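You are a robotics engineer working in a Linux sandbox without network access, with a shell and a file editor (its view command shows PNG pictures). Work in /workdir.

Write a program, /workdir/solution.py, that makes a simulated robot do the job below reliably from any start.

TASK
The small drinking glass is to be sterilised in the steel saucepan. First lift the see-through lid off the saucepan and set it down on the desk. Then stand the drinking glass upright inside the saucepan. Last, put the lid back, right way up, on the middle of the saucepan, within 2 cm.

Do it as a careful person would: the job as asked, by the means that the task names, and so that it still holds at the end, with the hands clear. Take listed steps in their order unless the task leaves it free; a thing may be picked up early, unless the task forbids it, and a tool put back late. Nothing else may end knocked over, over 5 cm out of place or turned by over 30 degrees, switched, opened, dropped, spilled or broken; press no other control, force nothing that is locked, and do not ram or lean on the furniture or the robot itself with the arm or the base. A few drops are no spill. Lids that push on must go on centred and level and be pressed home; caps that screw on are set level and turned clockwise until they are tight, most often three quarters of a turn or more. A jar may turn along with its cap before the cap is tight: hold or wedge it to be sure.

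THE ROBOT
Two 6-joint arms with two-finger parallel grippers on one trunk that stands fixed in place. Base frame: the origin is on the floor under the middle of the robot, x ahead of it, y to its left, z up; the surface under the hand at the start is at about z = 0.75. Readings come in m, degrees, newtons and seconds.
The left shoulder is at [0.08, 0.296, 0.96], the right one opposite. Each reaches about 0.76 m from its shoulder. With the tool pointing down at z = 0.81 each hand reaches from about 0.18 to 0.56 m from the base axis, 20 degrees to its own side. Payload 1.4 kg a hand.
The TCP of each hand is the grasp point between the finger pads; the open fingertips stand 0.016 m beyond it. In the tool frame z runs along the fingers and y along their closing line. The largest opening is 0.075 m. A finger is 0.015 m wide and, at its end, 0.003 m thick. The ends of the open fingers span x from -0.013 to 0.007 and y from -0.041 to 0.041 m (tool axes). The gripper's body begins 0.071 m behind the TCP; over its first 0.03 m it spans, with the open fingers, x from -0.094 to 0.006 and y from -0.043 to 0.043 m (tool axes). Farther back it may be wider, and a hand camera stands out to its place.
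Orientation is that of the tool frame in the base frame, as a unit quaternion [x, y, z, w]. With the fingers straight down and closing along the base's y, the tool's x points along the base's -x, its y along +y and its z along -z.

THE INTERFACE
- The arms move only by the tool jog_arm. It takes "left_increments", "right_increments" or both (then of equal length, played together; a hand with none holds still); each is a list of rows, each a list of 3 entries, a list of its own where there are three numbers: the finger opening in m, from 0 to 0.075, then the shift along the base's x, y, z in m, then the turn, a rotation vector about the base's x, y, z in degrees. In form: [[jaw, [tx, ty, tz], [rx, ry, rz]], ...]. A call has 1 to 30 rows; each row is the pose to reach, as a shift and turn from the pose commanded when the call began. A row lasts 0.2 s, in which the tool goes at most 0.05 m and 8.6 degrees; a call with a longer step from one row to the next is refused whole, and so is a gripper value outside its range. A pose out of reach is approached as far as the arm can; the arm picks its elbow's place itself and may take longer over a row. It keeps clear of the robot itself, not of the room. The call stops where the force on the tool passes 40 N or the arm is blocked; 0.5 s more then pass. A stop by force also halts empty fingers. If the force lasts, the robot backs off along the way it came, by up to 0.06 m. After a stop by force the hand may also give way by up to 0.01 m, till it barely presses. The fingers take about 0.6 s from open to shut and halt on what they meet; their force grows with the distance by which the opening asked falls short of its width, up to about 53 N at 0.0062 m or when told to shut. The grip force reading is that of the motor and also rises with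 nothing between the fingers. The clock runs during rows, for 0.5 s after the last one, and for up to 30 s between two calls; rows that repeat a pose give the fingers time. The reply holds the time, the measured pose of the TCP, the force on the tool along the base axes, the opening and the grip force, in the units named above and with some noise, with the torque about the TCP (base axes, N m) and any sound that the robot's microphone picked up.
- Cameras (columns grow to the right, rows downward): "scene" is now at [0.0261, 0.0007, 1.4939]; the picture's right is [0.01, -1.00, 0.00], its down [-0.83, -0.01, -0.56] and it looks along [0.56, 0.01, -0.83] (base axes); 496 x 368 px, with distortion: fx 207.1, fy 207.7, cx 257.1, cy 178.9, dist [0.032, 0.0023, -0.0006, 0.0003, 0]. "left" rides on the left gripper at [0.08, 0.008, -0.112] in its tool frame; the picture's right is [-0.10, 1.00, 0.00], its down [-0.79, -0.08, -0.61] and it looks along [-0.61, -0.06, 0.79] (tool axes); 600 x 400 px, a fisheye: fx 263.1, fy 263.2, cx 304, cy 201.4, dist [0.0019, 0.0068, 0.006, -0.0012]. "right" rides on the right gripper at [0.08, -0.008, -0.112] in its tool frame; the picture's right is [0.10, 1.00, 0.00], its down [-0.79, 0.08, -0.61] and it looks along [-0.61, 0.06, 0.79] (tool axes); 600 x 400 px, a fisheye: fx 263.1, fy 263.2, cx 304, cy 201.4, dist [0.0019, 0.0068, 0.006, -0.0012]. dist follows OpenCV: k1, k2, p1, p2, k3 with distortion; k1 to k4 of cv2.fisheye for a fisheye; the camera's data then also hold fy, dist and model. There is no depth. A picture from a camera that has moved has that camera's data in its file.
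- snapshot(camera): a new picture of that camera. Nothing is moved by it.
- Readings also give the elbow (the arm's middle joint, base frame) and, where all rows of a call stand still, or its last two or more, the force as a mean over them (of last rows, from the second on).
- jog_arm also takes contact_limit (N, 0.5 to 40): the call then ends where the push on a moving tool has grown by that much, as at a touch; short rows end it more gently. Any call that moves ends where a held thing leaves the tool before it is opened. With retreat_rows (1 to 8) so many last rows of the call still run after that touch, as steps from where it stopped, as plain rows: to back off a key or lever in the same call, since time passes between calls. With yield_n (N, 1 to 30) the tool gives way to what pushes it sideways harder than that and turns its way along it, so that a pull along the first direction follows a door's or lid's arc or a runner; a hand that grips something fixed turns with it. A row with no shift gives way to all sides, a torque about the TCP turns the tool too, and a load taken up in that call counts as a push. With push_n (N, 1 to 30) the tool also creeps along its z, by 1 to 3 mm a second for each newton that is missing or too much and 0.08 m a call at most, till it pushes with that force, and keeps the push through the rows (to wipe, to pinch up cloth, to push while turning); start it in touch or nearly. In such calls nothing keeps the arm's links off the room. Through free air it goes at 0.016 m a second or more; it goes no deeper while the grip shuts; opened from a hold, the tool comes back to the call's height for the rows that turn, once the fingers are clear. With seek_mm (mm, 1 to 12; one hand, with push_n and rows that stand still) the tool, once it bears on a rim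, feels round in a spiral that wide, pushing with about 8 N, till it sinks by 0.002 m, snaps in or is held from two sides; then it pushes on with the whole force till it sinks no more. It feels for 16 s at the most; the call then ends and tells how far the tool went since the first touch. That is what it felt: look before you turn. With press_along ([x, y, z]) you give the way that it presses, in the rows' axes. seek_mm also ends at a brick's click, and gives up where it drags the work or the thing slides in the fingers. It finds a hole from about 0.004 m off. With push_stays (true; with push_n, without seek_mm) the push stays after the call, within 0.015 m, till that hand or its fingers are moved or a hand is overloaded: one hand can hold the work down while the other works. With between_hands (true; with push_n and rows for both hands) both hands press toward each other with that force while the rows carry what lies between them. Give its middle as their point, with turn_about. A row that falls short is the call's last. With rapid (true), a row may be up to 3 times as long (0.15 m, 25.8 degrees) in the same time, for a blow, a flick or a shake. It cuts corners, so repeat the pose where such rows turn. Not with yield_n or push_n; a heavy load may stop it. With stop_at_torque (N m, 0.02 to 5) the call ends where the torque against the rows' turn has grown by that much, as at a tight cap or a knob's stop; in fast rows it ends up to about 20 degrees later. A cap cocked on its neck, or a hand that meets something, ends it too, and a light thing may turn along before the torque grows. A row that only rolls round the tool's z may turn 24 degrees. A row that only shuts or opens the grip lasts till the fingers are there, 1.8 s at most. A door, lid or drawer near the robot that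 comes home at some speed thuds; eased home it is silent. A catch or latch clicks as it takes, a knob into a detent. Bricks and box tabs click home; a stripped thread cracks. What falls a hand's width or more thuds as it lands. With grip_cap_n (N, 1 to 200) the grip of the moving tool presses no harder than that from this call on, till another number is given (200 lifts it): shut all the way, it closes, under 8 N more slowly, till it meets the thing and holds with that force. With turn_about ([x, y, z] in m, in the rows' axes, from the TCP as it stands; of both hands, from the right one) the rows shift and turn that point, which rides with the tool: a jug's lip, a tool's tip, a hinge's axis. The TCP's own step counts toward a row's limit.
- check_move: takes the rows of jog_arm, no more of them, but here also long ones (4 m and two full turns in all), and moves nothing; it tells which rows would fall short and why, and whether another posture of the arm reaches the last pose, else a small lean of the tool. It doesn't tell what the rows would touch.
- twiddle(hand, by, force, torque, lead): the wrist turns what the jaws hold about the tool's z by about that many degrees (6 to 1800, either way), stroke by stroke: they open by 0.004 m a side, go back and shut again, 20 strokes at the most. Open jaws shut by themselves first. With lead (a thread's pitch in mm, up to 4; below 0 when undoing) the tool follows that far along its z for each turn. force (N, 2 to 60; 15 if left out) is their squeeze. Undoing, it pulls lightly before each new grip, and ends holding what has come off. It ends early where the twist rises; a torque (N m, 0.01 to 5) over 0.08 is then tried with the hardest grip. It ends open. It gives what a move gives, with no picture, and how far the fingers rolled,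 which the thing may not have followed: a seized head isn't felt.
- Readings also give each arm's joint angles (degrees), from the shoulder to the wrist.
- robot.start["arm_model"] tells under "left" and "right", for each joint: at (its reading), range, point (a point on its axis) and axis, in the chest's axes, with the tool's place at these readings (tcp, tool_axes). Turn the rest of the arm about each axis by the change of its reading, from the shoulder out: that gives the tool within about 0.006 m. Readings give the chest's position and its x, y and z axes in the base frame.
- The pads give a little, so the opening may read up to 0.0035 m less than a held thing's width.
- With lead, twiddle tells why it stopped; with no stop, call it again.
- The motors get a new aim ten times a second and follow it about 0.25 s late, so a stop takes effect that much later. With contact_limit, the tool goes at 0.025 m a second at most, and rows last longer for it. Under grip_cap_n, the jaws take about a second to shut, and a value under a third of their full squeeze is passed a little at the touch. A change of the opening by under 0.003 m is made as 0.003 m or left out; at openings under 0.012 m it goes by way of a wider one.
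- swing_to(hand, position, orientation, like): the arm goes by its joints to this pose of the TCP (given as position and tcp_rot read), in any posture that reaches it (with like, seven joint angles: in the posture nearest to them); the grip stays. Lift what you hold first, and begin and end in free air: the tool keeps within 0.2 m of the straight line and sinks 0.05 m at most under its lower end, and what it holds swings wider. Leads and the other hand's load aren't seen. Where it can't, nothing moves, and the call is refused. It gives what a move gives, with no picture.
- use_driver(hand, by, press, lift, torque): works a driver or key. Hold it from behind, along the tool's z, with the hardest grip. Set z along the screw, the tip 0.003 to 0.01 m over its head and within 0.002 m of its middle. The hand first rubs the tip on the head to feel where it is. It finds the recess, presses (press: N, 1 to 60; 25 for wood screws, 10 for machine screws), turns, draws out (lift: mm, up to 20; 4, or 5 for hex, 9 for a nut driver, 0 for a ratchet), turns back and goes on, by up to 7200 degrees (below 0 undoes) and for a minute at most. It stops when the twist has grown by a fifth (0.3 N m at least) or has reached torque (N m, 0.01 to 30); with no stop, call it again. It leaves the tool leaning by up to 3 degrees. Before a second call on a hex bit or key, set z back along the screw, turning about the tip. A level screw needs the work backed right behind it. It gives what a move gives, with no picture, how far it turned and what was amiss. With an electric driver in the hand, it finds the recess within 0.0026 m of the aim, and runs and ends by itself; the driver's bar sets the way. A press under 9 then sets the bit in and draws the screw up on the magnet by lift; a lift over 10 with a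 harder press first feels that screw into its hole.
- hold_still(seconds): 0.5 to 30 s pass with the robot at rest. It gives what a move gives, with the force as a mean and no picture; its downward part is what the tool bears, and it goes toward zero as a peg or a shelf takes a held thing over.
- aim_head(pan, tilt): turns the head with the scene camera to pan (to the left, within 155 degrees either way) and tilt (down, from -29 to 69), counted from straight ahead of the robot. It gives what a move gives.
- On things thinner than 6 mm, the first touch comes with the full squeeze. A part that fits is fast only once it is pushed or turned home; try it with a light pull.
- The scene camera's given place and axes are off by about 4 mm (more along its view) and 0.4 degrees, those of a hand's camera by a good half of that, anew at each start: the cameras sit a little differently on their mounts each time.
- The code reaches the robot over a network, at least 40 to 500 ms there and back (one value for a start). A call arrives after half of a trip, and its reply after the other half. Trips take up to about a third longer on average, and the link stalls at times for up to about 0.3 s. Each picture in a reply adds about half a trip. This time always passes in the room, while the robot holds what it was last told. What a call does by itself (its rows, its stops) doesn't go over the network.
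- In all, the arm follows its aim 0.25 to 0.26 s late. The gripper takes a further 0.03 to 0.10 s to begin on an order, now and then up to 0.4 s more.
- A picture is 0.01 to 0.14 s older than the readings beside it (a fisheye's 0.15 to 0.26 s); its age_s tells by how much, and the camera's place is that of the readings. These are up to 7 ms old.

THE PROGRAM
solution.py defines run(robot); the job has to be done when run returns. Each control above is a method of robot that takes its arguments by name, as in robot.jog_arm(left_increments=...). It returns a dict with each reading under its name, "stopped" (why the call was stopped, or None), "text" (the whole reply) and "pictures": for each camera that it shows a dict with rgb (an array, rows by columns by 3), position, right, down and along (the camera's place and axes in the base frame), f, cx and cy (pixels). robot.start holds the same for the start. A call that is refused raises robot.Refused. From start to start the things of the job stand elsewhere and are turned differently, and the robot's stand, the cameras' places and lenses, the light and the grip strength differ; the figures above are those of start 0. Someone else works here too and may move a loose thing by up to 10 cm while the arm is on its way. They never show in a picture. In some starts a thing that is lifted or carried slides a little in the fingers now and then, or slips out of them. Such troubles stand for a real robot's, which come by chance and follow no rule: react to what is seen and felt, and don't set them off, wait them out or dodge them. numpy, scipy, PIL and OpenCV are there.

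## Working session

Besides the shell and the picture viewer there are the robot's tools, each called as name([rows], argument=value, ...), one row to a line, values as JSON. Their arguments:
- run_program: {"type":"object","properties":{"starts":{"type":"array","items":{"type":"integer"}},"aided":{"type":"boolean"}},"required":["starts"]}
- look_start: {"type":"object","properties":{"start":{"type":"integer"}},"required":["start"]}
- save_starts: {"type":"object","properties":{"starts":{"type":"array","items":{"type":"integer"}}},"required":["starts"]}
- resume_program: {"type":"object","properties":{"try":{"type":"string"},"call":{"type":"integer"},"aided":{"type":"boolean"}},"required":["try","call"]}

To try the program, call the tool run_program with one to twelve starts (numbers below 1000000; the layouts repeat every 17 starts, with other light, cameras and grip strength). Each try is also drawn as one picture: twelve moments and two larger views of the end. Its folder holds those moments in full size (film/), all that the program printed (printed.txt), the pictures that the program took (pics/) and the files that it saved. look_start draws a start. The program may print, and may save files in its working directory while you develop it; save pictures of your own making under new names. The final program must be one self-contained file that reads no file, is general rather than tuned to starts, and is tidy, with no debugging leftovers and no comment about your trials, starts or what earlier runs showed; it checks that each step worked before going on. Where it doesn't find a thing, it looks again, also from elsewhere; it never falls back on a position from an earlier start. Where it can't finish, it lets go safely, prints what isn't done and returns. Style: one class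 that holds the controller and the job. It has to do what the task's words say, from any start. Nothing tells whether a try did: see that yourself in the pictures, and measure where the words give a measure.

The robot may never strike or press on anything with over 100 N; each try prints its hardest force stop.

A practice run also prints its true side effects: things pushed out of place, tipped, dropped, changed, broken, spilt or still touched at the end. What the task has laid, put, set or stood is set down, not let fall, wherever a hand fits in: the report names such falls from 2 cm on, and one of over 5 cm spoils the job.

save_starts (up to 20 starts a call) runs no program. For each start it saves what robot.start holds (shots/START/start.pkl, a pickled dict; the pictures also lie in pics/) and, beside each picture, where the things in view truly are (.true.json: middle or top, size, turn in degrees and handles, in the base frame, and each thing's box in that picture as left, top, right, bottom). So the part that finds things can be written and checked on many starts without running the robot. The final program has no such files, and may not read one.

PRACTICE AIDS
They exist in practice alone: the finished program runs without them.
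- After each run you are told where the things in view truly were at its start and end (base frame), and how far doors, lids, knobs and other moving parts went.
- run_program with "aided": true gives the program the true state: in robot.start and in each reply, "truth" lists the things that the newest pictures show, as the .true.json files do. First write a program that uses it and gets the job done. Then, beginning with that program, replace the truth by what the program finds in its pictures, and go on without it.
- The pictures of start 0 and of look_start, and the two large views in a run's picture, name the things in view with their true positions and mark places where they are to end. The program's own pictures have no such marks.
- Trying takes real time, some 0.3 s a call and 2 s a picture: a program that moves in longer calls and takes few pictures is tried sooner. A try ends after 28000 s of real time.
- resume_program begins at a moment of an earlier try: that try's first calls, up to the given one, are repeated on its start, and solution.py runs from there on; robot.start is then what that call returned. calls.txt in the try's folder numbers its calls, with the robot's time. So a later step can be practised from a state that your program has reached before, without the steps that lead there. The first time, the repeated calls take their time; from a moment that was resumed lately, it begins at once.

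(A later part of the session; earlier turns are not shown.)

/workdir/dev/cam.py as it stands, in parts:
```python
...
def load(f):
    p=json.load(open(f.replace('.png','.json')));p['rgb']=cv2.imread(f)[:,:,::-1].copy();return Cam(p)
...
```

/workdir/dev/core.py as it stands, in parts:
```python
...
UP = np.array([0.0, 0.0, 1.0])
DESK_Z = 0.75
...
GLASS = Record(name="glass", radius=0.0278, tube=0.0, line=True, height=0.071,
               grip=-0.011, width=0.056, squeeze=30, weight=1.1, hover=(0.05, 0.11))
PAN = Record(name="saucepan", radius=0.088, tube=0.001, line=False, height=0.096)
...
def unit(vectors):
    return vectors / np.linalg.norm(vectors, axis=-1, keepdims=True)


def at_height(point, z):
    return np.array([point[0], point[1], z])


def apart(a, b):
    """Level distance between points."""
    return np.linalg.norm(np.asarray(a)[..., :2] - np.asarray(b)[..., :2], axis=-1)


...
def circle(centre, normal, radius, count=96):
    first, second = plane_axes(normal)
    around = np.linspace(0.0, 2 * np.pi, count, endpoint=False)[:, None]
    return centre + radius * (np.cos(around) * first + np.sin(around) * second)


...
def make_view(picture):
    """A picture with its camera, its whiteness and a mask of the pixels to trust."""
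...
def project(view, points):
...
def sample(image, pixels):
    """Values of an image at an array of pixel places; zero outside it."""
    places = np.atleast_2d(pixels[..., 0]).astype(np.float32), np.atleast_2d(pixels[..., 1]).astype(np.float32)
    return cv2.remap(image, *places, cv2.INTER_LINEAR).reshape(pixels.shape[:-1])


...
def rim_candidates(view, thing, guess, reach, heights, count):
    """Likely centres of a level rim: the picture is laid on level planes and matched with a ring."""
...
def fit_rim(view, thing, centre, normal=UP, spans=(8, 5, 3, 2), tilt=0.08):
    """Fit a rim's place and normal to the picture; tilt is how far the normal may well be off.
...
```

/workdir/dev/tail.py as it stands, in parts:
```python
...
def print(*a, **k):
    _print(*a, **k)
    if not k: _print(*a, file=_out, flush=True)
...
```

View /workdir/dev/a.png

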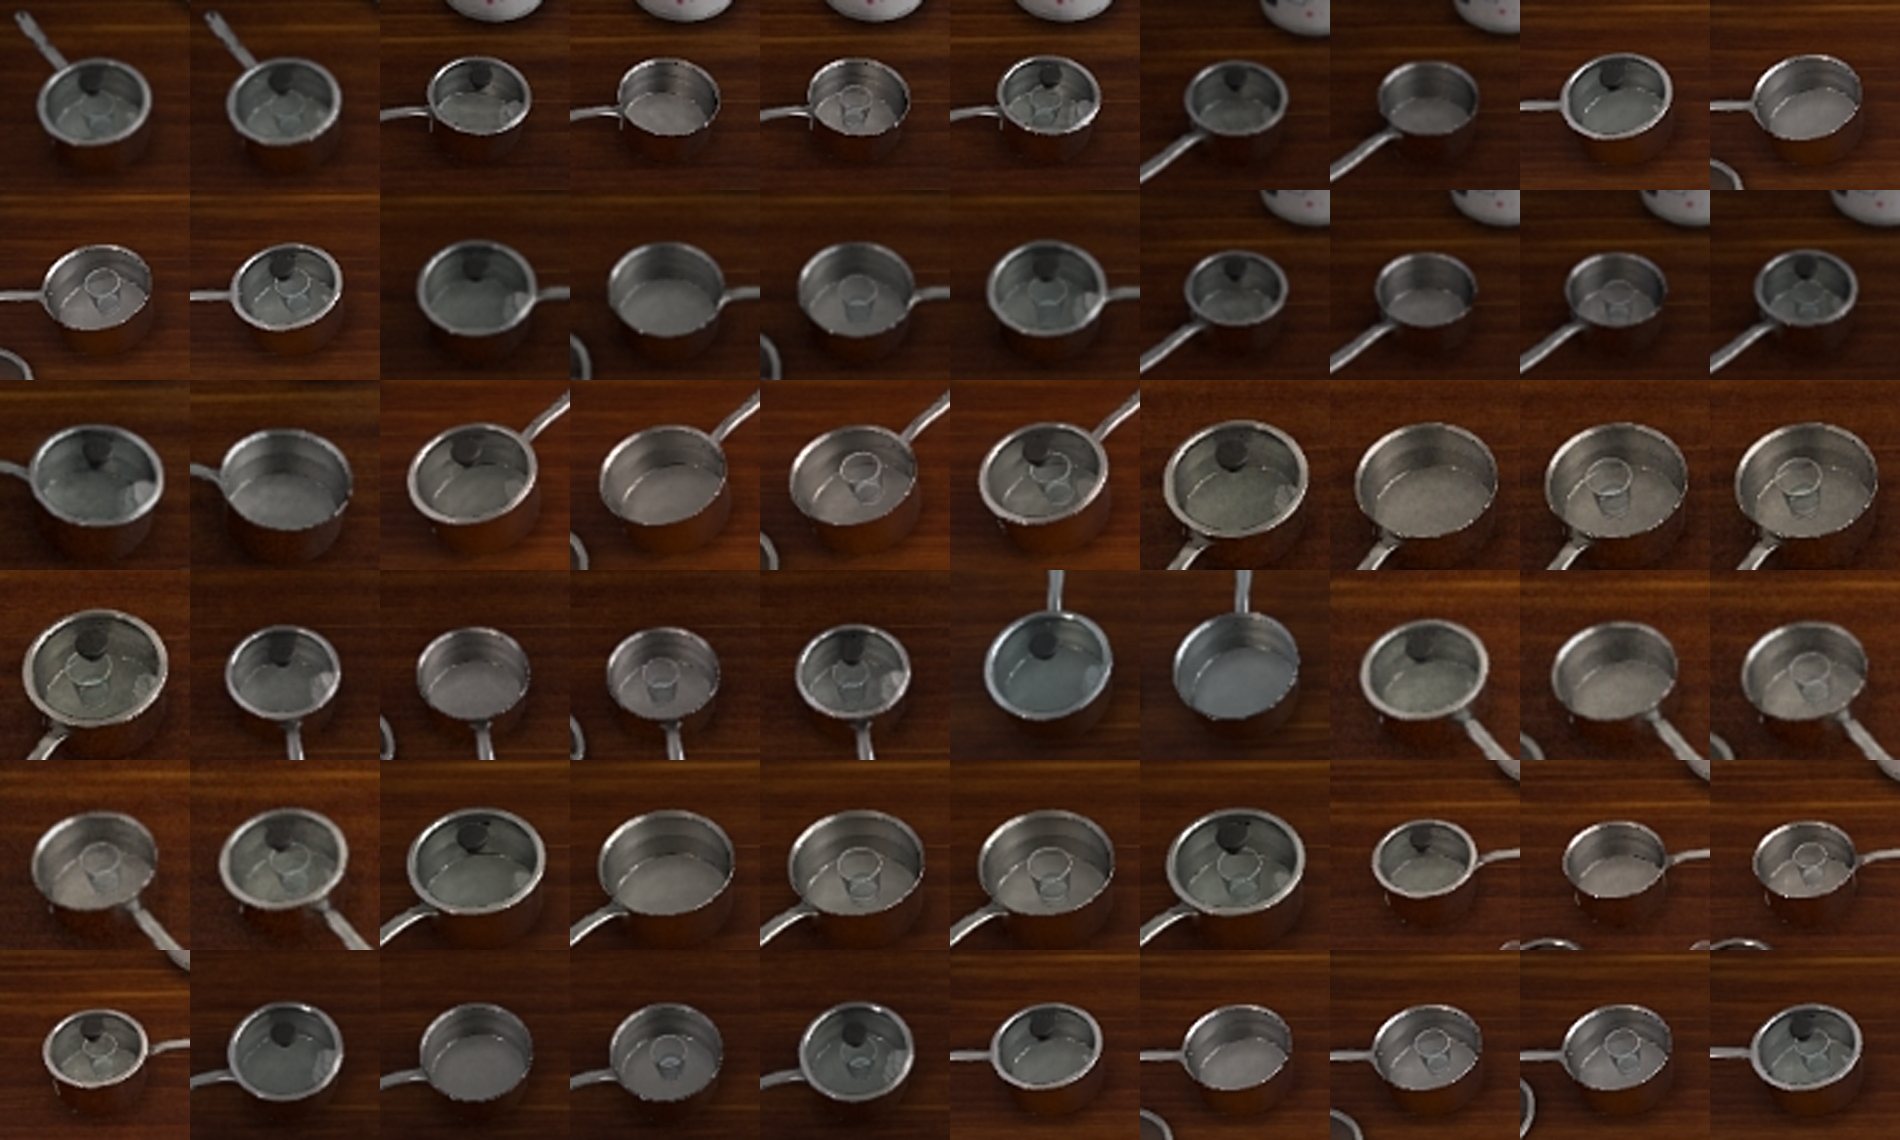

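```bash
cd /workdir && cat > dev/t9.py <<'E'
import sys,pickle,time,glob;sys.path.insert(0,'dev')
from core import *
np.set_printoptions(precision=3,suppress=True,linewidth=200)
S=pickle.load(open('dev/scenes.pkl','rb'))
rows=[];G=[]
for s in S:
    view=make_view(s['pic']);T=s['truth']
    y=np.radians(T['saucepan']['yaw']);pan=np.array(T['saucepan']['centre'])-0.083*np.array([np.cos(y),np.sin(y),0]);pan[2]=.846
    lid=np.array(T['saucepan lid']['centre']);lid[2]-=.015
    on=apart(lid,pan)<.03
    f=fit_rim(view,PAN,pan,spans=(4,3,2,1.5),tilt=.01)
    ray=f.centre-view.position;c=view.position+ray*(.846-view.position[2])/ray[2]
    w=lambda r,up=0:np.median(sample(view.white,project(view,circle(c+up*UP,UP,r))))
    side=unit(np.cross(ray,UP))
    def ks(up):
        a=sample(view.white,project(view,c+up*UP+np.outer([-.038,-.008,0,.008,.038],side)))
        return a[1:4].mean()-a[[0,4]].mean()
    rows.append((on,[w(.008,u)-w(.055) for u in (.02,.03,.04,.05)]+[ks(u) for u in (.02,.03,.04,.05)]))
    if 'small glass' in T:
        g=np.array(T['small glass']['centre']);inn=apart(g,pan)<.08
        z=DESK_Z+.076
        st=rim_candidates(view,GLASS,at_height(c,z),.05,[0.],6)
        fits=sorted([fit_rim(view,GLASS,x,spans=(3,2,2,1.5),tilt=.01) for x in st],key=lambda f:-f.share)
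        r=fits[0].centre-view.position;p=view.position+r*(z-view.position[2])/r[2]
        G.append((on,inn,fits[0].share,apart(p,g) if inn else 0,fits[0].centre[2]-z))
for on in (0,1):
    a=np.array([r[1] for r in rows if r[0]==on]);print(on,len(a),a.min(0),a.max(0))
    for inn in (0,1):
        a=np.array([r[2:] for r in G if r[0]==on and r[1]==inn]);print('  glass in',inn,len(a),np.sort(a[:,0]).round(2),a[:,1:].max(0))
E
python dev/t9.py
```

```text
0 38 [-0.572 -0.565 -0.592 -0.541 -0.42  -0.414 -0.578 -0.58 ] [ 0.056  0.016 -0.235 -0.27   0.193  0.159 -0.083 -0.199]
  glass in 0 18 [0.28 0.29 0.29 0.32 0.33 0.35 0.39 0.39 0.4  0.41 0.44 0.45 0.45 0.47 0.47 0.51 0.51 0.55] [0.    0.034]
  glass in 1 20 [0.79 0.8  0.85 0.86 0.88 0.88 0.89 0.9  0.91 0.91 0.91 0.92 0.94 0.95 0.96 0.96 0.96 0.97 0.97 1.  ] [ 0.011 -0.003]
1 58 [-0.749 -0.679 -0.683 -0.687 -0.749 -0.645 -0.629 -0.65 ] [-0.365 -0.493 -0.484 -0.483 -0.35  -0.358 -0.361 -0.327]
  glass in 0 43 [0.28 0.32 0.33 0.33 0.34 0.35 0.36 0.39 0.4  0.4  0.4  0.41 0.41 0.41 0.43 0.43 0.43 0.43 0.44 0.47 0.47 0.47 0.5  0.5  0.51 0.51 0.52 0.52 0.53 0.55 0.55 0.57 0.57 0.59 0.62 0.65 0.69 0.7  0.72
 0.77 0.8  0.86 0.89] [0.    0.057]
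  glass in 1 15 [0.54 0.64 0.67 0.71 0.76 0.76 0.79 0.83 0.85 0.86 0.89 0.89 0.92 0.96 0.99] [0.059 0.025]
```

```bash
cd /workdir && cat >> dev/t9.py <<'E'
for s,r in zip(S,rows):
    if not r[0] and r[1][1]<-.25: print(s['run'],np.round(r[1],2),s['truth']['saucepan lid']['centre'],s['truth']['saucepan']['centre'],s['truth']['saucepan']['yaw'])
for on in (0,1): print(np.sort([r[1][0] for r in rows if r[0]==on]).round(2),'\n',np.sort([r[1][1] for r in rows if r[0]==on]).round(2))
E
python dev/t9.py | tail -22
```

```text
011_start11 [-0.24 -0.39 -0.42 -0.39 -0.12 -0.32 -0.38 -0.35] [0.428, 0.427, 0.779] [0.608, 0.076, 0.799] 137.0
011_start12 [-0.57 -0.56 -0.5  -0.46 -0.4  -0.41 -0.58 -0.41] [0.388, -0.411, 0.779] [0.601, 0.022, 0.799] 81.0
011_start14 [-0.56 -0.54 -0.49 -0.43 -0.42 -0.41 -0.44 -0.36] [0.39, 0.413, 0.779] [0.579, 0.161, 0.799] -40.0
011_start15 [-0.48 -0.57 -0.59 -0.54 -0.31 -0.41 -0.41 -0.51] [0.414, 0.377, 0.779] [0.422, 0.147, 0.799] 154.0
011_start15 [-0.19 -0.26 -0.42 -0.46 -0.08 -0.03 -0.24 -0.54] [0.414, 0.377, 0.779] [0.422, 0.147, 0.799] 154.0
011_start15 [-0.2  -0.3  -0.46 -0.54 -0.1   0.   -0.21 -0.58] [0.373, 0.423, 0.779] [0.422, 0.147, 0.799] 154.0
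011_start16 [-0.31 -0.54 -0.53 -0.52 -0.17 -0.4  -0.47 -0.37] [0.4, 0.26, 0.779] [0.415, 0.027, 0.799] -172.0
011_start2 [-0.13 -0.29 -0.49 -0.49 -0.25 -0.24 -0.43 -0.49] [0.385, 0.409, 0.779] [0.493, 0.15, 0.799] 3.0
011_start3 [-0.5  -0.51 -0.5  -0.43 -0.3  -0.29 -0.37 -0.3 ] [0.387, 0.361, 0.779] [0.463, 0.123, 0.799] -142.0
011_start4 [-0.52 -0.52 -0.48 -0.4  -0.33 -0.33 -0.49 -0.37] [0.383, 0.465, 0.779] [0.504, 0.168, 0.799] 136.0
011_start4 [-0.16 -0.45 -0.49 -0.38  0.16 -0.3  -0.52 -0.36] [0.383, 0.465, 0.779] [0.504, 0.168, 0.799] 136.0
011_start4 [-0.16 -0.46 -0.49 -0.38  0.15 -0.31 -0.52 -0.37] [0.351, 0.505, 0.779] [0.504, 0.168, 0.799] 136.0
011_start5 [-0.5  -0.43 -0.44 -0.42 -0.42 -0.34 -0.37 -0.41] [0.405, 0.246, 0.779] [0.617, 0.052, 0.799] -84.0
011_start8 [-0.45 -0.46 -0.43 -0.38 -0.31 -0.31 -0.29 -0.29] [0.374, 0.377, 0.779] [0.526, 0.273, 0.799] 96.0
[-0.57 -0.56 -0.52 -0.52 -0.5  -0.5  -0.5  -0.48 -0.48 -0.47 -0.46 -0.46 -0.45 -0.42 -0.32 -0.31 -0.24 -0.2  -0.19 -0.16 -0.16 -0.14 -0.13 -0.13 -0.13 -0.12 -0.12 -0.11 -0.1  -0.1  -0.08 -0.08 -0.08
 -0.07 -0.06 -0.04 -0.01  0.06] 
 [-0.57 -0.56 -0.54 -0.54 -0.54 -0.52 -0.51 -0.5  -0.5  -0.47 -0.47 -0.46 -0.46 -0.45 -0.45 -0.44 -0.43 -0.39 -0.39 -0.38 -0.37 -0.36 -0.32 -0.32 -0.3  -0.29 -0.26 -0.25 -0.22 -0.22 -0.21 -0.16 -0.14
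 -0.13 -0.1  -0.09 -0.07  0.02]
[-0.75 -0.69 -0.67 -0.65 -0.64 -0.64 -0.63 -0.63 -0.62 -0.61 -0.61 -0.6  -0.6  -0.6  -0.6  -0.6  -0.59 -0.59 -0.58 -0.58 -0.57 -0.57 -0.57 -0.57 -0.57 -0.56 -0.56 -0.56 -0.56 -0.56 -0.56 -0.56 -0.55
 -0.55 -0.55 -0.55 -0.54 -0.54 -0.54 -0.54 -0.53 -0.52 -0.52 -0.52 -0.51 -0.51 -0.51 -0.51 -0.51 -0.5  -0.49 -0.48 -0.48 -0.47 -0.47 -0.44 -0.41 -0.36] 
 [-0.68 -0.67 -0.64 -0.64 -0.63 -0.63 -0.62 -0.61 -0.61 -0.61 -0.61 -0.61 -0.6  -0.6  -0.6  -0.6  -0.59 -0.59 -0.59 -0.59 -0.59 -0.59 -0.58 -0.58 -0.58 -0.58 -0.58 -0.58 -0.58 -0.58 -0.58 -0.58 -0.58
 -0.58 -0.58 -0.58 -0.57 -0.57 -0.57 -0.57 -0.57 -0.57 -0.57 -0.57 -0.56 -0.56 -0.56 -0.56 -0.55 -0.55 -0.55 -0.54 -0.54 -0.54 -0.52 -0.51 -0.5  -0.49]
```

```bash
cd /workdir && cat > dev/t9.py <<'E'
import sys,pickle,time,glob;sys.path.insert(0,'dev')
from core import *
np.set_printoptions(precision=2,suppress=True,linewidth=220)
S=pickle.load(open('dev/scenes.pkl','rb'))
rows=[];G=[]
for s in S:
    view=make_view(s['pic']);T=s['truth']
    y=np.radians(T['saucepan']['yaw']);pan=np.array(T['saucepan']['centre'])-0.083*np.array([np.cos(y),np.sin(y),0]);pan[2]=.846
    lid=np.array(T['saucepan lid']['centre']);lid[2]-=.015
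    on=apart(lid,pan)<.03
    f=fit_rim(view,PAN,pan,spans=(4,3,2,1.5),tilt=.01)
    c=f.centre
    W=lambda r,up=0:sample(view.white,project(view,circle(c+up*UP,UP,r)))
    near=(circle(c,UP,1)-c)@unit(at_height(view.position-c,0))>0.0
    rows.append((on,[np.median(W(.082)-W(.066)),np.median((W(.082)-W(.066))[near]),np.median((W(.080)-W(.060))[near]),
       np.median(W(.012,.035))-np.median(W(.082)),np.median(W(.012,.04))-np.median(W(.082)),np.median(W(.008,.035))-np.median(W(.082)[near]),np.max(W(.012,.035))-np.median(W(.082)),np.median(W(.05))-np.median(W(.082))]))
for on in (0,1):
    a=np.array([r[1] for r in rows if r[0]==on]);print(on,len(a),'\n',a.min(0),'\n',np.median(a,0),'\n',a.max(0))
E
python dev/t9.py
```

```text
0 38 
 [-0.07 -0.21 -0.13 -0.53 -0.53 -0.57 -0.45 -0.06] 
 [ 0.   -0.1  -0.07 -0.36 -0.37 -0.37 -0.07  0.01] 
 [ 0.06 -0.05 -0.03 -0.03 -0.25  0.03  0.18  0.14]
1 58 
 [ 0.29  0.08  0.07 -1.04 -0.98 -1.08 -0.76 -0.43] 
 [ 0.41  0.28  0.23 -0.9  -0.9  -0.91 -0.64 -0.33] 
 [ 0.52  0.45  0.35 -0.74 -0.72 -0.72 -0.44 -0.16]
```

```bash
cd /workdir && grep -n -B12 -A22 "!!" runs/011_start7/log.txt | cut -c1-230; cat runs/011_start7/printed.txt | head; ls runs/011_start7
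```

```text
85-PLAN left 25 0 [0.341, 0.479, 0.803] 0.0
86-   #64 pick/move l at [0.2908 0.4452 0.9476] err [ 0.9 -1.1 -2.4] [-0.4  0.2 -0.3] sag [ 0.1  0.1 -0.1 -0.1] el 123 F [0.7, -0.3, 0.9] w 0.0749
87-   #65 pick/move l at [0.2902 0.446  0.8742] err [ 0.3 -0.3  1.2] [-0.1 -0.1 -0. ] sag [ 0.   0.  -0.1 -0.1] el 137 F [-0.1, -0.7, 2.8] w 0.0749
88-  LOOK 17 #66 t=126.5 pick/sight left [('n lid', [0.341, 0.484, 0.779], 0), ('glass', [0.416, 0.059, 0.791], 0), ('cepan', [0.379, 0.139, 0.799], 0)]
89-    find lid [0.3398 0.4836 0.7624] d=[-0.7  5.1 -1.6] n=[ 1.8 -1.4] share 0.88 sup 0.90
90-   #67 pick/move l at [0.3271 0.4696 0.8405] err [-1.  -1.6 -1.6] [ 0.   0.1 -0.4] sag [ 0.   0.  -0.1 -0.2] el 131 F [-2.6, -1.3, 0.2] w 0.0749
91-  LOOK 18 #68 t=129.1 pick/sight left [('n lid', [0.341, 0.484, 0.779], 0), ('glass', [0.416, 0.059, 0.791], 0), ('cepan', [0.379, 0.139, 0.799], 0)]
92-    find lid [0.3426 0.4826 0.7621] d=[-0.7  1.8 -1. ] n=[-0. -0.] share 0.82 sup 0.95
93-   #69 pick/move l at [0.3399 0.4819 0.8005] err [-1.   0.4 -0.6] [-0.1  0.1 -0. ] sag [-0.   0.1 -0.2 -0.1] el 131 F [-2.1, -1.1, 2.1] w 0.0749
94-  LOOK 19 #70 t=132.1 pick/sight left [('n lid', [0.341, 0.484, 0.779], 0), ('glass', [0.416, 0.059, 0.791], 0), ('cepan', [0.379, 0.139, 0.799], 0)]
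95-    find lid [0.3405 0.485  0.7613] d=[-2.1  2.4 -0.7] n=[-0.   0.1] share 0.59 sup 0.78
96-  fingers#71 0.0 0.0399 55.2 [0.3396 0.4823 0.8006]
97:  !! 72 stopped in row 9 (left hand): the held thing left the tool; the commanded pose is now the measured one []
98-   #72 pick/move l at [0.3459 0.4861 0.8343] err [6.  4.2 7.8] [ 1.  -1.6  0.1] sag [ 0.   0.  -0.2 -0.1] el 128 F [-0.1, 0.6, -0.2] w 0.0
99-Setback: the lid has left the fingers.
100-  fingers#73 0.069 0.0694 0.1 [0.3458 0.4863 0.8343]
101-   #74 rise/move l at [0.3422 0.4847 0.8841] err [ 0.6  1.1 -0.2] [ 0.1 -0.2 -0. ] sag [ 0.   0.  -0.2 -0.1] el 123 F [0.3, -0.3, -2.1] w 0.0694
102-   #75 rise/move l at [0.3153 0.4687 0.95  ] err [-1.   1.2  0. ] [ 0.3 -0.3  0. ] sag [ 0.1  0.  -0.2  0. ] el 119 F [0.3, 0.3, -1.7] w 0.0694
103-   #76 park/move l at [0.289  0.3783 1.1018] err [-1.1 -1.6  1.8] [-0.1 -0.6 -0. ] sag [ 0.1  0.1 -0.3  0.1] el 107 F [1.7, 0.8, 0.2] w 0.075
104-  LOOK 20 #78 t=147.9 survey scene [('n lid', [0.343, 0.48, 0.779], 0), ('glass', [0.416, 0.059, 0.791], 0), ('cepan', [0.379, 0.139, 0.799], 0)]
105-  desk True pan [0.4057 0.0624 0.846 ] handle 108.0 lid [0.342  0.4752 0.764 ] glass None
106-PLAN left 25 -16 [0.342, 0.475, 0.803] 0.2
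107-   #79 pick/move l at [0.283  0.4606 0.95  ] err [-1.3  1.8  0. ] [-0.2  0.3  0.1] sag [ 0.1  0.3 -0.4  0.1] el 122 F [0.1, -0.7, 1.5] w 0.075
108-   #80 pick/move l at [0.2857 0.458  0.8737] err [ 1.4 -0.8  0.7] [-0.1 -0.1 -0.3] sag [ 0.2  0.2 -0.3  0. ] el 136 F [-0.1, 1.0, 1.6] w 0.075
109-  LOOK 21 #81 t=153.8 pick/sight left [('n lid', [0.343, 0.48, 0.779], 0), ('glass', [0.416, 0.059, 0.791], 0), ('cepan', [0.379, 0.139, 0.799], 0)]
110-    find lid [0.3439 0.4746 0.7629] d=[ 1.9 -0.6 -1.1] n=[0.6 0.6] share 0.89 sup 0.90
111-   #82 pick/move l at [0.3265 0.4687 0.8424] err [-1.2 -2.1 -0.2] [-0.2  0.3 -0.5] sag [ 0.1  0.2 -0.2 -0. ] el 130 F [-4.7, -1.2, 0.2] w 0.075
112-  LOOK 22 #83 t=156.4 pick/sight left [('n lid', [0.343, 0.48, 0.779], 0), ('glass', [0.416, 0.059, 0.791], 0), ('cepan', [0.379, 0.139, 0.799], 0)]
113-    find lid [0.3451 0.4792 0.7621] d=[ 0.1  3.5 -1.5] n=[-0.5 -0.1] share 0.80 sup 0.92
114-   #84 pick/move l at [0.342  0.4786 0.8002] err [-0.5  0.2 -0.8] [-0.1  0.1  0.2] sag [ 0.1  0.2 -0.2 -0.1] el 131 F [-2.2, -1.4, 0.5] w 0.075
115-  LOOK 23 #85 t=159.4 pick/sight left [('n lid', [0.343, 0.48, 0.779], 0), ('glass', [0.416, 0.059, 0.791], 0), ('cepan', [0.379, 0.139, 0.799], 0)]
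116-    find lid [0.3431 0.4809 0.7612] d=[-1.3  2.  -0.7] n=[0.2 0.1] share 0.62 sup 0.83
117-  fingers#86 0.0 0.0396 55.0 [0.3436 0.4798 0.8007]
118-   #87 pick/move l at [0.3425 0.4792 0.8249] err [ 0.5  0.6 -1.3] [0.3 0.  0.2] sag [ 0.1  0.2 -0.2 -0.1] el 129 F [-1.4, -0.1, -6.7] w 0.0396
119-  LOOK 24 #88 t=164.2 pick left [('n lid', [0.342, 0.478, 0.803], 0), ('glass', [0.416, 0.059, 0.791], 0), ('cepan', [0.379, 0.139, 0.799], 0)]
  !! 72 stopped in row 9 (left hand): the held thing left the tool; the commanded pose is now the measured one []
Setback: the lid has left the fingers.
Done: the glass stands in the saucepan and the lid is back on.
calls.txt
film
film.png
log.pkl
log.txt
moves.pkl
pics
printed.txt
solution.py
```

```bash
cd /workdir && for s in 5 8 14; do grep -E "PLAN|Setback" runs/011_start$s/log.txt | tr '\n' ';'; echo; done; sed -n '/^PLAN/,$p' runs/011_start8/log.txt | cut -c1-210 | sed -n 38,120p
```

```text
PLAN left 35 0 [0.611, 0.136, 0.889] 0.6;PLAN left 35 0 [0.4, 0.245, 0.803] 0.6;PLAN left 30 0 [0.423, -0.021, 0.81] 0.1;PLAN left 30 0 [0.619, 0.133, 0.815] 1.5;PLAN left 35 0 [0.405, 0.246, 0.803] 0.4;PLAN left 35 0 [0.609, 0.136, 0.889] 0.5;
PLAN left 25 0 [0.541, 0.192, 0.889] 0.0;PLAN left 25 0 [0.37, 0.38, 0.803] 0.4;PLAN left 35 0 [0.515, -0.11, 0.81] 1.8;PLAN left 35 0 [0.549, 0.189, 0.815] 2.0;PLAN left 25 0 [0.377, 0.376, 0.803] 0.0;Setback: the lid is 9 cm from where it was seen.;PLAN left 30 -16 [0.455, 0.425, 0.803] 0.3;PLAN left 30 0 [0.539, 0.191, 0.889] 0.1;
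PLAN left 25 0 [0.524, 0.221, 0.889] 0.0;PLAN left 25 0 [0.385, 0.41, 0.803] 0.2;PLAN left 30 0 [0.416, -0.166, 0.81] 0.9;PLAN left 30 0 [0.532, 0.218, 0.815] 1.1;PLAN left 25 0 [0.396, 0.418, 0.803] 0.0;PLAN left 25 0 [0.522, 0.22, 0.889] 0.0;
   #34 pick/move l at [ 0.4793 -0.0746  0.9533] err [1.3 1.8 3.3] [-0.3 -0.3  0.3] sag [ 0.  -0.3  0.1 -0.1] el 54 F [-5.0, 5.2, -1.1] w 0.0749
   #35 pick/move l at [ 0.4788 -0.0753  0.9194] err [ 0.8  1.1 -0.6] [0.  0.1 0.4] sag [ 0.1 -0.2 -0.  -0. ] el 61 F [1.7, -0.1, 1.7] w 0.0749
  LOOK 7 #36 t=84.9 pick/sight left [('n lid', [0.374, 0.377, 0.779], 0), ('glass', [0.508, -0.112, 0.786], 0), ('cepan', [0.526, 0.273, 0.799], 0)]
    find glass [ 0.5044 -0.1154  0.8308] d=[-10.8  -5.5   9.8] n=[0.1 1. ] share 1.00 sup 1.00
   #37 pick/move l at [ 0.4914 -0.1014  0.8624] err [0.3 0.4 3.2] [ 0.1 -0.4 -0.3] sag [ 0.1 -0.2 -0.  -0.1] el 59 F [-4.8, 5.1, -0.3] w 0.0749
  LOOK 8 #38 t=88.8 pick/sight left [('n lid', [0.374, 0.377, 0.779], 0), ('glass', [0.508, -0.112, 0.786], 0), ('cepan', [0.526, 0.273, 0.799], 0)]
    find glass [ 0.5034 -0.115   0.83  ] d=[-1.  -1.1 -0.2] n=[0.  0.7] share 1.00 sup 1.00
   #39 pick/move l at [ 0.5022 -0.1134  0.8227] err [ 0.3 -0.2  3.9] [ 0.1 -0.3  0.1] sag [ 0.1 -0.1 -0.  -0.1] el 56 F [-5.0, 5.6, 0.2] w 0.0749
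   #40 pick/move l at [ 0.5015 -0.1129  0.8158] err [-0.4  0.3 -3. ] [ 0.2  0.  -0. ] sag [ 0.1  0.1  0.1 -0.3] el 57 F [-5.6, 5.1, -0.4] w 0.0749
   #41 pick/move l at [ 0.5019 -0.1147  0.82  ] err [-0.  -1.5  1.2] [-0.1  0.  -0.1] sag [ 0.  -0.1 -0.  -0.2] el 56 F [-3.0, 2.5, -0.7] w 0.0749
  LOOK 9 #42 t=96.0 pick/sight left [('n lid', [0.374, 0.377, 0.779], 0), ('glass', [0.508, -0.112, 0.786], 0), ('cepan', [0.526, 0.273, 0.799], 0)]
    find glass [ 0.5041 -0.1156  0.8302] d=[ 0.7 -1.1  0.4] n=[-0.1 -0.5] share 0.97 sup 0.97
  fingers#43 0.0 0.056 25.0 [ 0.502  -0.1146  0.821 ]
   #44 pick/move l at [ 0.5009 -0.1143  0.8418] err [-1.   0.4 -4.2] [-0.1  0.2 -0.1] sag [ 0.  -0.1  0.1 -0.3] el 53 F [-0.6, -0.5, -3.6] w 0.056
  LOOK 10 #45 t=102.7 pick left [('n lid', [0.374, 0.377, 0.779], 0), ('glass', [0.508, -0.111, 0.807], 1), ('cepan', [0.526, 0.273, 0.799], 0)]
    find glass [ 0.505 -0.115  0.851] d=[ 1.8  0.3 -1.1] n=[ 0.6 -0.1] share 0.57 sup 1.00
PLAN left 35 0 [0.549, 0.189, 0.815] 2.0
   #46 rise/move l at [ 0.498  -0.1106  0.891 ] err [ 0.8  0.3 -0.8] [-0.   0.2 -0. ] sag [ 0.  -0.1 -0.1 -0.1] el 47 F [-0.6, 0.8, -3.1] w 0.056
   #47 rise/move l at [ 0.4768 -0.0917  0.9472] err [ 1.9 -0.9 -2.8] [ 0.3  0.3 -0.1] sag [ 0.1 -0.2 -0.  -0.1] el 51 F [7.0, -5.2, 0.3] w 0.056
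   #48 carry/move l at [0.4892 0.2019 0.9515] err [-0.9 -0.6  1.5] [-0.2 -0.1  0.1] sag [ 0.1 -0.5  0.4 -0.3] el 101 F [1.2, 0.1, -0.8] w 0.056
  LOOK 11 #49 t=113.9 stand_glass/sight_pan_past_held left [('n lid', [0.374, 0.377, 0.779], 0), ('glass', [0.493, 0.201, 0.92], 1), ('cepan', [0.526, 0.273, 0.799], 0)]
    find glass [0.4901 0.2036 0.9611] d=[-2.9  0.2  0.4] n=[0.5 0. ] share 0.47 sup 0.87
    find saucepan [0.5342 0.1952 0.847 ] d=[-4.7  3.8  1. ] n=[ 0.5 -1.4] share 0.89 sup 0.91
   #50 stand_gl/move l at [0.5122 0.1958 0.9293] err [-2.5  0.4  1.3] [-0.3 -0.2 -0.1] sag [ 0.1 -0.4  0.3 -0.3] el 98 F [-4.2, 1.2, -0.9] w 0.056
  LOOK 12 #51 t=117.0 stand_glass/sight_pan_past_held left [('n lid', [0.374, 0.377, 0.779], 0), ('glass', [0.517, 0.198, 0.899], 0), ('cepan', [0.526, 0.273, 0.799], 0)]
    find glass [0.517  0.1965 0.9382] d=[ 4.  -1.1 -0.7] n=[-0.8 -0.1] share 0.54 sup 0.95
    find saucepan [0.5348 0.1901 0.8471] d=[-0.2 -2.5 -0.6] n=[ 0.1 -0.1] share 0.85 sup 0.99
   #52 stand_gl/move l at [0.529  0.189  0.8693] err [-1.  -0.4  1. ] [ 0.1  0.  -0.2] sag [ 0.1 -0.2  0.1 -0.2] el 100 F [-2.5, 1.5, -1.3] w 0.056
  LOOK 13 #53 t=120.8 stand_glass/sight_pan_past_held left [('n lid', [0.374, 0.377, 0.779], 0), ('glass', [0.533, 0.191, 0.839], 1), ('cepan', [0.526, 0.273, 0.799], 0)]
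    find glass [0.5321 0.1908 0.8782] d=[-1.8  1.2  0.1] n=[ 0.5 -0. ] share 0.56 sup 0.96
    find saucepan [0.5349 0.1893 0.8463] d=[-0.  -0.8 -0.8] n=[-0.   0.1] share 0.83 sup 1.00
   #54 set_down/move l at [0.5405 0.1858 0.8375] err [-1.1  0.6  0.2] [-0.   0.3 -0.2] sag [ 0.1 -0.1  0.1 -0.3] el 100 F [-3.8, 1.5, 0.7] w 0.056
  LOOK 14 #55 t=124.3 stand_glass/set_down left [('n lid', [0.374, 0.377, 0.779], 0), ('glass', [0.545, 0.188, 0.807], 0), ('cepan', [0.526, 0.273, 0.799], 0)]
    find glass [0.5437 0.1873 0.8467] d=[ 0.1 -0.4  0.2] n=[ 0.2 -0. ] share 0.55 sup 0.98
   #56 stand_gl/set_down l at [0.5412 0.1861 0.8261] err [-0.3  0.5  1.1] [ 0.1 -0.  -0.2] sag [ 0.1 -0.1  0.1 -0.4] el 101 F [-1.5, 1.1, 0.6] w 0.056
   #57 stand_gl/set_down l at [0.5428 0.1856 0.822 ] err [ 1.3 -0.   2. ] [ 0.1 -0.3 -0.2] sag [ 0.1 -0.1  0.1 -0.4] el 101 F [1.2, 1.5, 1.9] w 0.056
   #58 stand_gl/set_down l at [0.5454 0.1847 0.8219] err [ 3.9 -0.9  6.9] [-0.1 -0.9 -0.1] sag [ 0.1 -0.1  0.1 -0.4] el 101 F [0.7, 0.8, 2.1] w 0.056
   #59 stand_gl/set_down l at [0.5458 0.1848 0.8217] err [0.4 0.1 1.8] [-0.  -0.4  0. ] sag [ 0.1 -0.1  0.1 -0.4] el 101 F [-0.2, 0.9, 2.2] w 0.056
  fingers#60 0.069 0.0689 0.0 [0.546  0.1847 0.8217]
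   #61 set_down/move l at [0.5401 0.1858 0.8647] err [ 0.5 -0.2 -2.2] [-0.1 -0.1 -0.1] sag [ 0.1 -0.1  0.1 -0.4] el 99 F [1.2, 0.6, -2.6] w 0.0689
   #62 set_down/move l at [0.4981 0.1949 0.9325] err [ 1.4 -1.   0.6] [-0.1 -0.4 -0.1] sag [ 0.1 -0.1  0.  -0.2] el 103 F [5.1, -0.8, -0.5] w 0.0689
  LOOK 15 #63 t=141.2 stand_glass left [('n lid', [0.374, 0.377, 0.779], 0), ('glass', [0.552, 0.187, 0.791], 0), ('cepan', [0.526, 0.273, 0.799], 0)]
    find glass [0.5492 0.1869 0.8325] d=[ 4.6 -0.2  6.3] n=[-0. -0.] share 1.00 sup 1.00
   #64 rise/move l at [0.467  0.2024 0.9513] err [ 3.  -0.4  1.3] [-0.  -0.2  0. ] sag [ 0.1 -0.2  0.  -0.1] el 108 F [6.3, -0.7, 0.9] w 0.0689
   #65 park/move l at [0.288  0.3789 1.1018] err [-2.  -1.1  1.8] [ 0.1 -0.6  0.1] sag [ 0.1 -0.3  0.2 -0.1] el 109 F [0.3, 0.5, -1.6] w 0.0749
  LOOK 16 #67 t=149.7 survey scene [('n lid', [0.374, 0.377, 0.779], 0), ('glass', [0.552, 0.187, 0.791], 0), ('cepan', [0.526, 0.273, 0.799], 0)]
  desk True pan [0.5391 0.1912 0.846 ] handle 94.0 lid [0.3775 0.376  0.764 ] glass None
PLAN left 25 0 [0.377, 0.376, 0.803] 0.0
   #68 pick/move l at [0.319  0.3604 0.9489] err [-0.1 -1.7 -1.1] [-0.1  0.1  0.1] sag [ 0.1 -0.1  0.2 -0.1] el 126 F [-0.9, -0.3, 1.5] w 0.0749
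   #69 pick/move l at [0.3165 0.362  0.8733] err [-2.6 -0.1  0.3] [0.1 0.2 0.2] sag [ 0.  -0.1  0.1 -0.1] el 141 F [0.5, -1.7, 2.4] w 0.0749
  LOOK 17 #70 t=156.4 pick/sight left [('n lid', [0.374, 0.377, 0.779], 0), ('glass', [0.552, 0.187, 0.791], 0), ('cepan', [0.526, 0.273, 0.799], 0)]
    find lid [0.3706 0.3831 0.7631] d=[-6.9  7.1 -0.9] n=[ 1.4 -0.4] share 0.92 sup 0.95
   #71 pick/move l at [0.3559 0.3774 0.8426] err [ 0.1 -0.8 -0.8] [-0.   0.1  0.3] sag [ 0.   0.1  0.  -0.2] el 135 F [-3.1, -1.8, 1.5] w 0.0749
  LOOK 18 #72 t=159.8 pick/sight left [('n lid', [0.451, 0.425, 0.779], 0), ('glass', [0.552, 0.187, 0.791], 0), ('cepan', [0.526, 0.273, 0.799], 0)]
    find lid [0.4501 0.4311 0.7648] d=[76.8 48.7  0.4] n=[-0.2 -0.2] share 0.76 sup 0.89
Setback: the lid is 9 cm from where it was seen.
   #73 rise/move l at [0.3505 0.3759 0.8915] err [-0.5 -0.3 -1.1] [-0.1  0.1 -0. ] sag [-0.   0.   0.  -0.2] el 129 F [-0.5, 0.5, -3.1] w 0.0749
   #74 rise/move l at [0.3218 0.3694 0.9495] err [-0.1  0.3 -0.5] [-0.1  0.1  0.1] sag [-0.  -0.   0.  -0.2] el 124 F [2.9, -0.4, -1.9] w 0.0749
   #75 park/move l at [0.2901 0.3794 1.101 ] err [ 0.1 -0.6  1. ] [ 0.2 -0.2 -0.2] sag [ 0.  -0.   0.  -0.2] el 108 F [0.0, -0.3, -1.9] w 0.0749
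  LOOK 19 #77 t=169.9 survey scene [('n lid', [0.451, 0.425, 0.779], 0), ('glass', [0.552, 0.187, 0.791], 0), ('cepan', [0.526, 0.273, 0.799], 0)]
  desk True pan [0.539  0.1912 0.846 ] handle 94.0 lid [0.4546 0.4246 0.764 ] glass None
PLAN left 30 -16 [0.455, 0.425, 0.803] 0.3
   #78 pick/move l at [0.393  0.4227 0.9484] err [-1.7 -0.3 -1.6] [-0.1  0.2  0.4] sag [-0.   0.   0.  -0.2] el 112 F [-2.9, -3.0, -3.3] w 0.0749
   #79 pick/move l at [0.3959 0.4234 0.8725] err [ 1.2  0.4 -0.5] [-0.1 -0.1  0. ] sag [-0.   0.1 -0.1 -0.1] el 124 F [0.2, -1.0, 2.6] w 0.0749
  LOOK 20 #80 t=177.1 pick/sight left [('n lid', [0.451, 0.425, 0.779], 0), ('glass', [0.552, 0.187, 0.791], 0), ('cepan', [0.526, 0.273, 0.799], 0)]
    find lid [0.4513 0.4317 0.7642] d=[-3.4  7.2  0.2] n=[ 0.3 -0.2] share 0.91 sup 0.91
   #81 pick/move l at [0.4322 0.4321 0.843 ] err [-1.6  1.2 -0.5] [-0.2  0.  -0.3] sag [-0.  -0.  -0.1 -0.1] el 118 F [-3.3, -0.2, 0.6] w 0.0749
  LOOK 21 #82 t=180.6 pick/sight left [('n lid', [0.451, 0.425, 0.779], 0), ('glass', [0.552, 0.187, 0.791], 0), ('cepan', [0.526, 0.273, 0.799], 0)]
    find lid [0.4527 0.4298 0.7634] d=[ 0.9 -1.6 -1.1] n=[-0.3 -0.2] share 0.71 sup 0.81
   #83 pick/move l at [0.4495 0.4302 0.8031] err [-0.8  0.7  0.8] [ 0.1  0.2 -0.2] sag [ 0.1 -0.  -0.1 -0.1] el 117 F [-3.3, 0.0, 0.3] w 0.0749
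  LOOK 22 #84 t=184.4 pick/sight left [('n lid', [0.451, 0.425, 0.779], 0), ('glass', [0.552, 0.187, 0.791], 0), ('cepan', [0.526, 0.273, 0.799], 0)]
    find lid [0.4522 0.4298 0.7624] d=[-0.1  0.3 -0.9] n=[-0.3 -0. ] share 0.57 sup 0.74
  fingers#85 0.0 0.0399 56.8 [0.4515 0.4294 0.8035]
   #86 pick/move l at [0.4499 0.4304 0.8273] err [ 0.4  0.2 -1.8] [ 0.1 -0.1  0. ] sag [ 0.1  0.  -0.1 -0.2] el 116 F [1.0, 0.0, -5.2] w 0.0399
  LOOK 23 #87 t=190.5 pick left [('n lid', [0.45, 0.427, 0.802], 0), ('glass', [0.552, 0.187, 0.791], 0), ('cepan', [0.526, 0.273, 0.799], 0)]
    find lid [0.4505 0.4327 0.7863] d=[-2.3  2.7 -0.4] n=[-0.3 -0.2] share 0.59 sup 0.80
PLAN left 30 0 [0.539, 0.191, 0.889] 0.1
   #88 rise/move l at [0.439  0.428  0.8719] err [-5.9 -2.3 -5.4] [-0.4  1.2  0. ] sag [ 0.1 -0.  -0.1 -0.1] el 112 F [-0.2, -0.9, -6.5] w 0.0399
   #89 rise/move l at [0.4159 0.4301 0.9504] err [1.  0.7 0.4] [-0.1  0.1  0.2] sag [ 0.1 -0.1 -0.3 -0.2] el 106 F [0.6, -0.2, -5.4] w 0.0399
   #90 carry/move l at [0.4713 0.2052 0.9523] err [ 0.6 -1.5  2.3] [-0.2 -0.6 -0. ] sag [ 0.1 -0.1 -0.2 -0.2] el 97 F [-4.5, 2.5, -4.4] w 0.0399
  LOOK 24 #91 t=200.9 seat_lid/sight_pan_past_held left [('n lid', [0.471, 0.208, 0.927], 2), ('glass', [0.557, 0.188, 0.791], 0), ('cepan', [0.535, 0.274, 0.799], 0)]
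    find lid [0.4714 0.2079 0.911 ] d=[-1.4  0.9 -0.2] n=[ 1.3 -0.2] share 0.65 sup 0.87
    find saucepan [0.5397 0.1886 0.8484] d=[ 0.7 -2.6  2.4] n=[-0.7  1.1] share 0.68 sup 0.98
```

```bash
cd /workdir && cat > dev/t11.py <<'E'
import pickle,glob,numpy as np
from scipy.spatial.transform import Rotation as R
for f in sorted(glob.glob('runs/01[01]*/log.pkl')):
    log=pickle.load(open(f,'rb'));last={}
    tr=max(np.degrees(R.from_quat(q).magnitude()) for e in log for q in e['trim'].values())
    out=[]
    for e in log:
        for n,x in e['truth'].items():
            if n in last and not e['held'] and not last[n][1]:
                d=np.array(x['centre'])-last[n][0]['centre']
                if np.abs(d).max()>.003: out.append((e['call'],n,(d*1000).round().tolist(),x['yaw']-last[n][0]['yaw']))
            last[n]=(x,e['held'])
    print(f.split('/')[1],round(tr,1),out)
E
python dev/t11.py
```

```text
010_start0 3.6 []
010_start10 5.1 [(11, 'tiny screw', [103.0, -25.0, 0.0], -65.0)]
010_start11 1.8 []
010_start8 2.3 []
011_start1 4.3 []
011_start11 2.5 []
011_start12 3.3 [(8, 'tiny screw', [103.0, -25.0, 0.0], -65.0), (34, 'tiny screw', [103.0, -25.0, 0.0], -65.0), (46, 'tiny screw', [-103.0, 25.0, 0.0], 65.0), (59, 'tiny screw', [103.0, -25.0, 0.0], -65.0), (61, 'tiny screw', [140.0, -23.0, 0.0], 70.0), (73, 'tiny screw', [-243.0, 48.0, 0.0], -5.0), (75, 'tiny screw', [103.0, -25.0, 0.0], -65.0), (86, 'tiny screw', [-103.0, 25.0, 0.0], 65.0), (102, 'tiny screw', [103.0, -25.0, 0.0], -65.0), (104, 'tiny screw', [140.0, -23.0, 0.0], 70.0), (146, 'tiny screw', [-243.0, 48.0, 0.0], -5.0), (159, 'tiny screw', [103.0, -25.0, 0.0], -65.0), (170, 'tiny screw', [-103.0, 25.0, 0.0], 65.0), (183, 'tiny screw', [103.0, -25.0, 0.0], -65.0), (185, 'tiny screw', [140.0, -23.0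, 0.0], 70.0), (212, 'tiny screw', [-243.0, 48.0, 0.0], -5.0), (240, 'tiny screw', [103.0, -25.0, 0.0], -65.0)]
011_start14 3.2 []
011_start15 4.4 [(72, 'saucepan lid', [-41.0, 46.0, 0.0], 0.0)]
011_start16 4.7 []
011_start2 2.2 []
011_start3 3.9 [(70, 'saucepan lid', [21.0, 76.0, 0.0], 0.0)]
011_start4 2.8 [(67, 'saucepan lid', [-32.0, 40.0, 0.0], 0.0)]
011_start5 2.8 []
011_start7 3.2 [(78, 'saucepan lid', [2.0, -4.0, 0.0], -1.0)]
011_start8 2.5 [(72, 'saucepan lid', [77.0, 48.0, 0.0], 1.0)]
```

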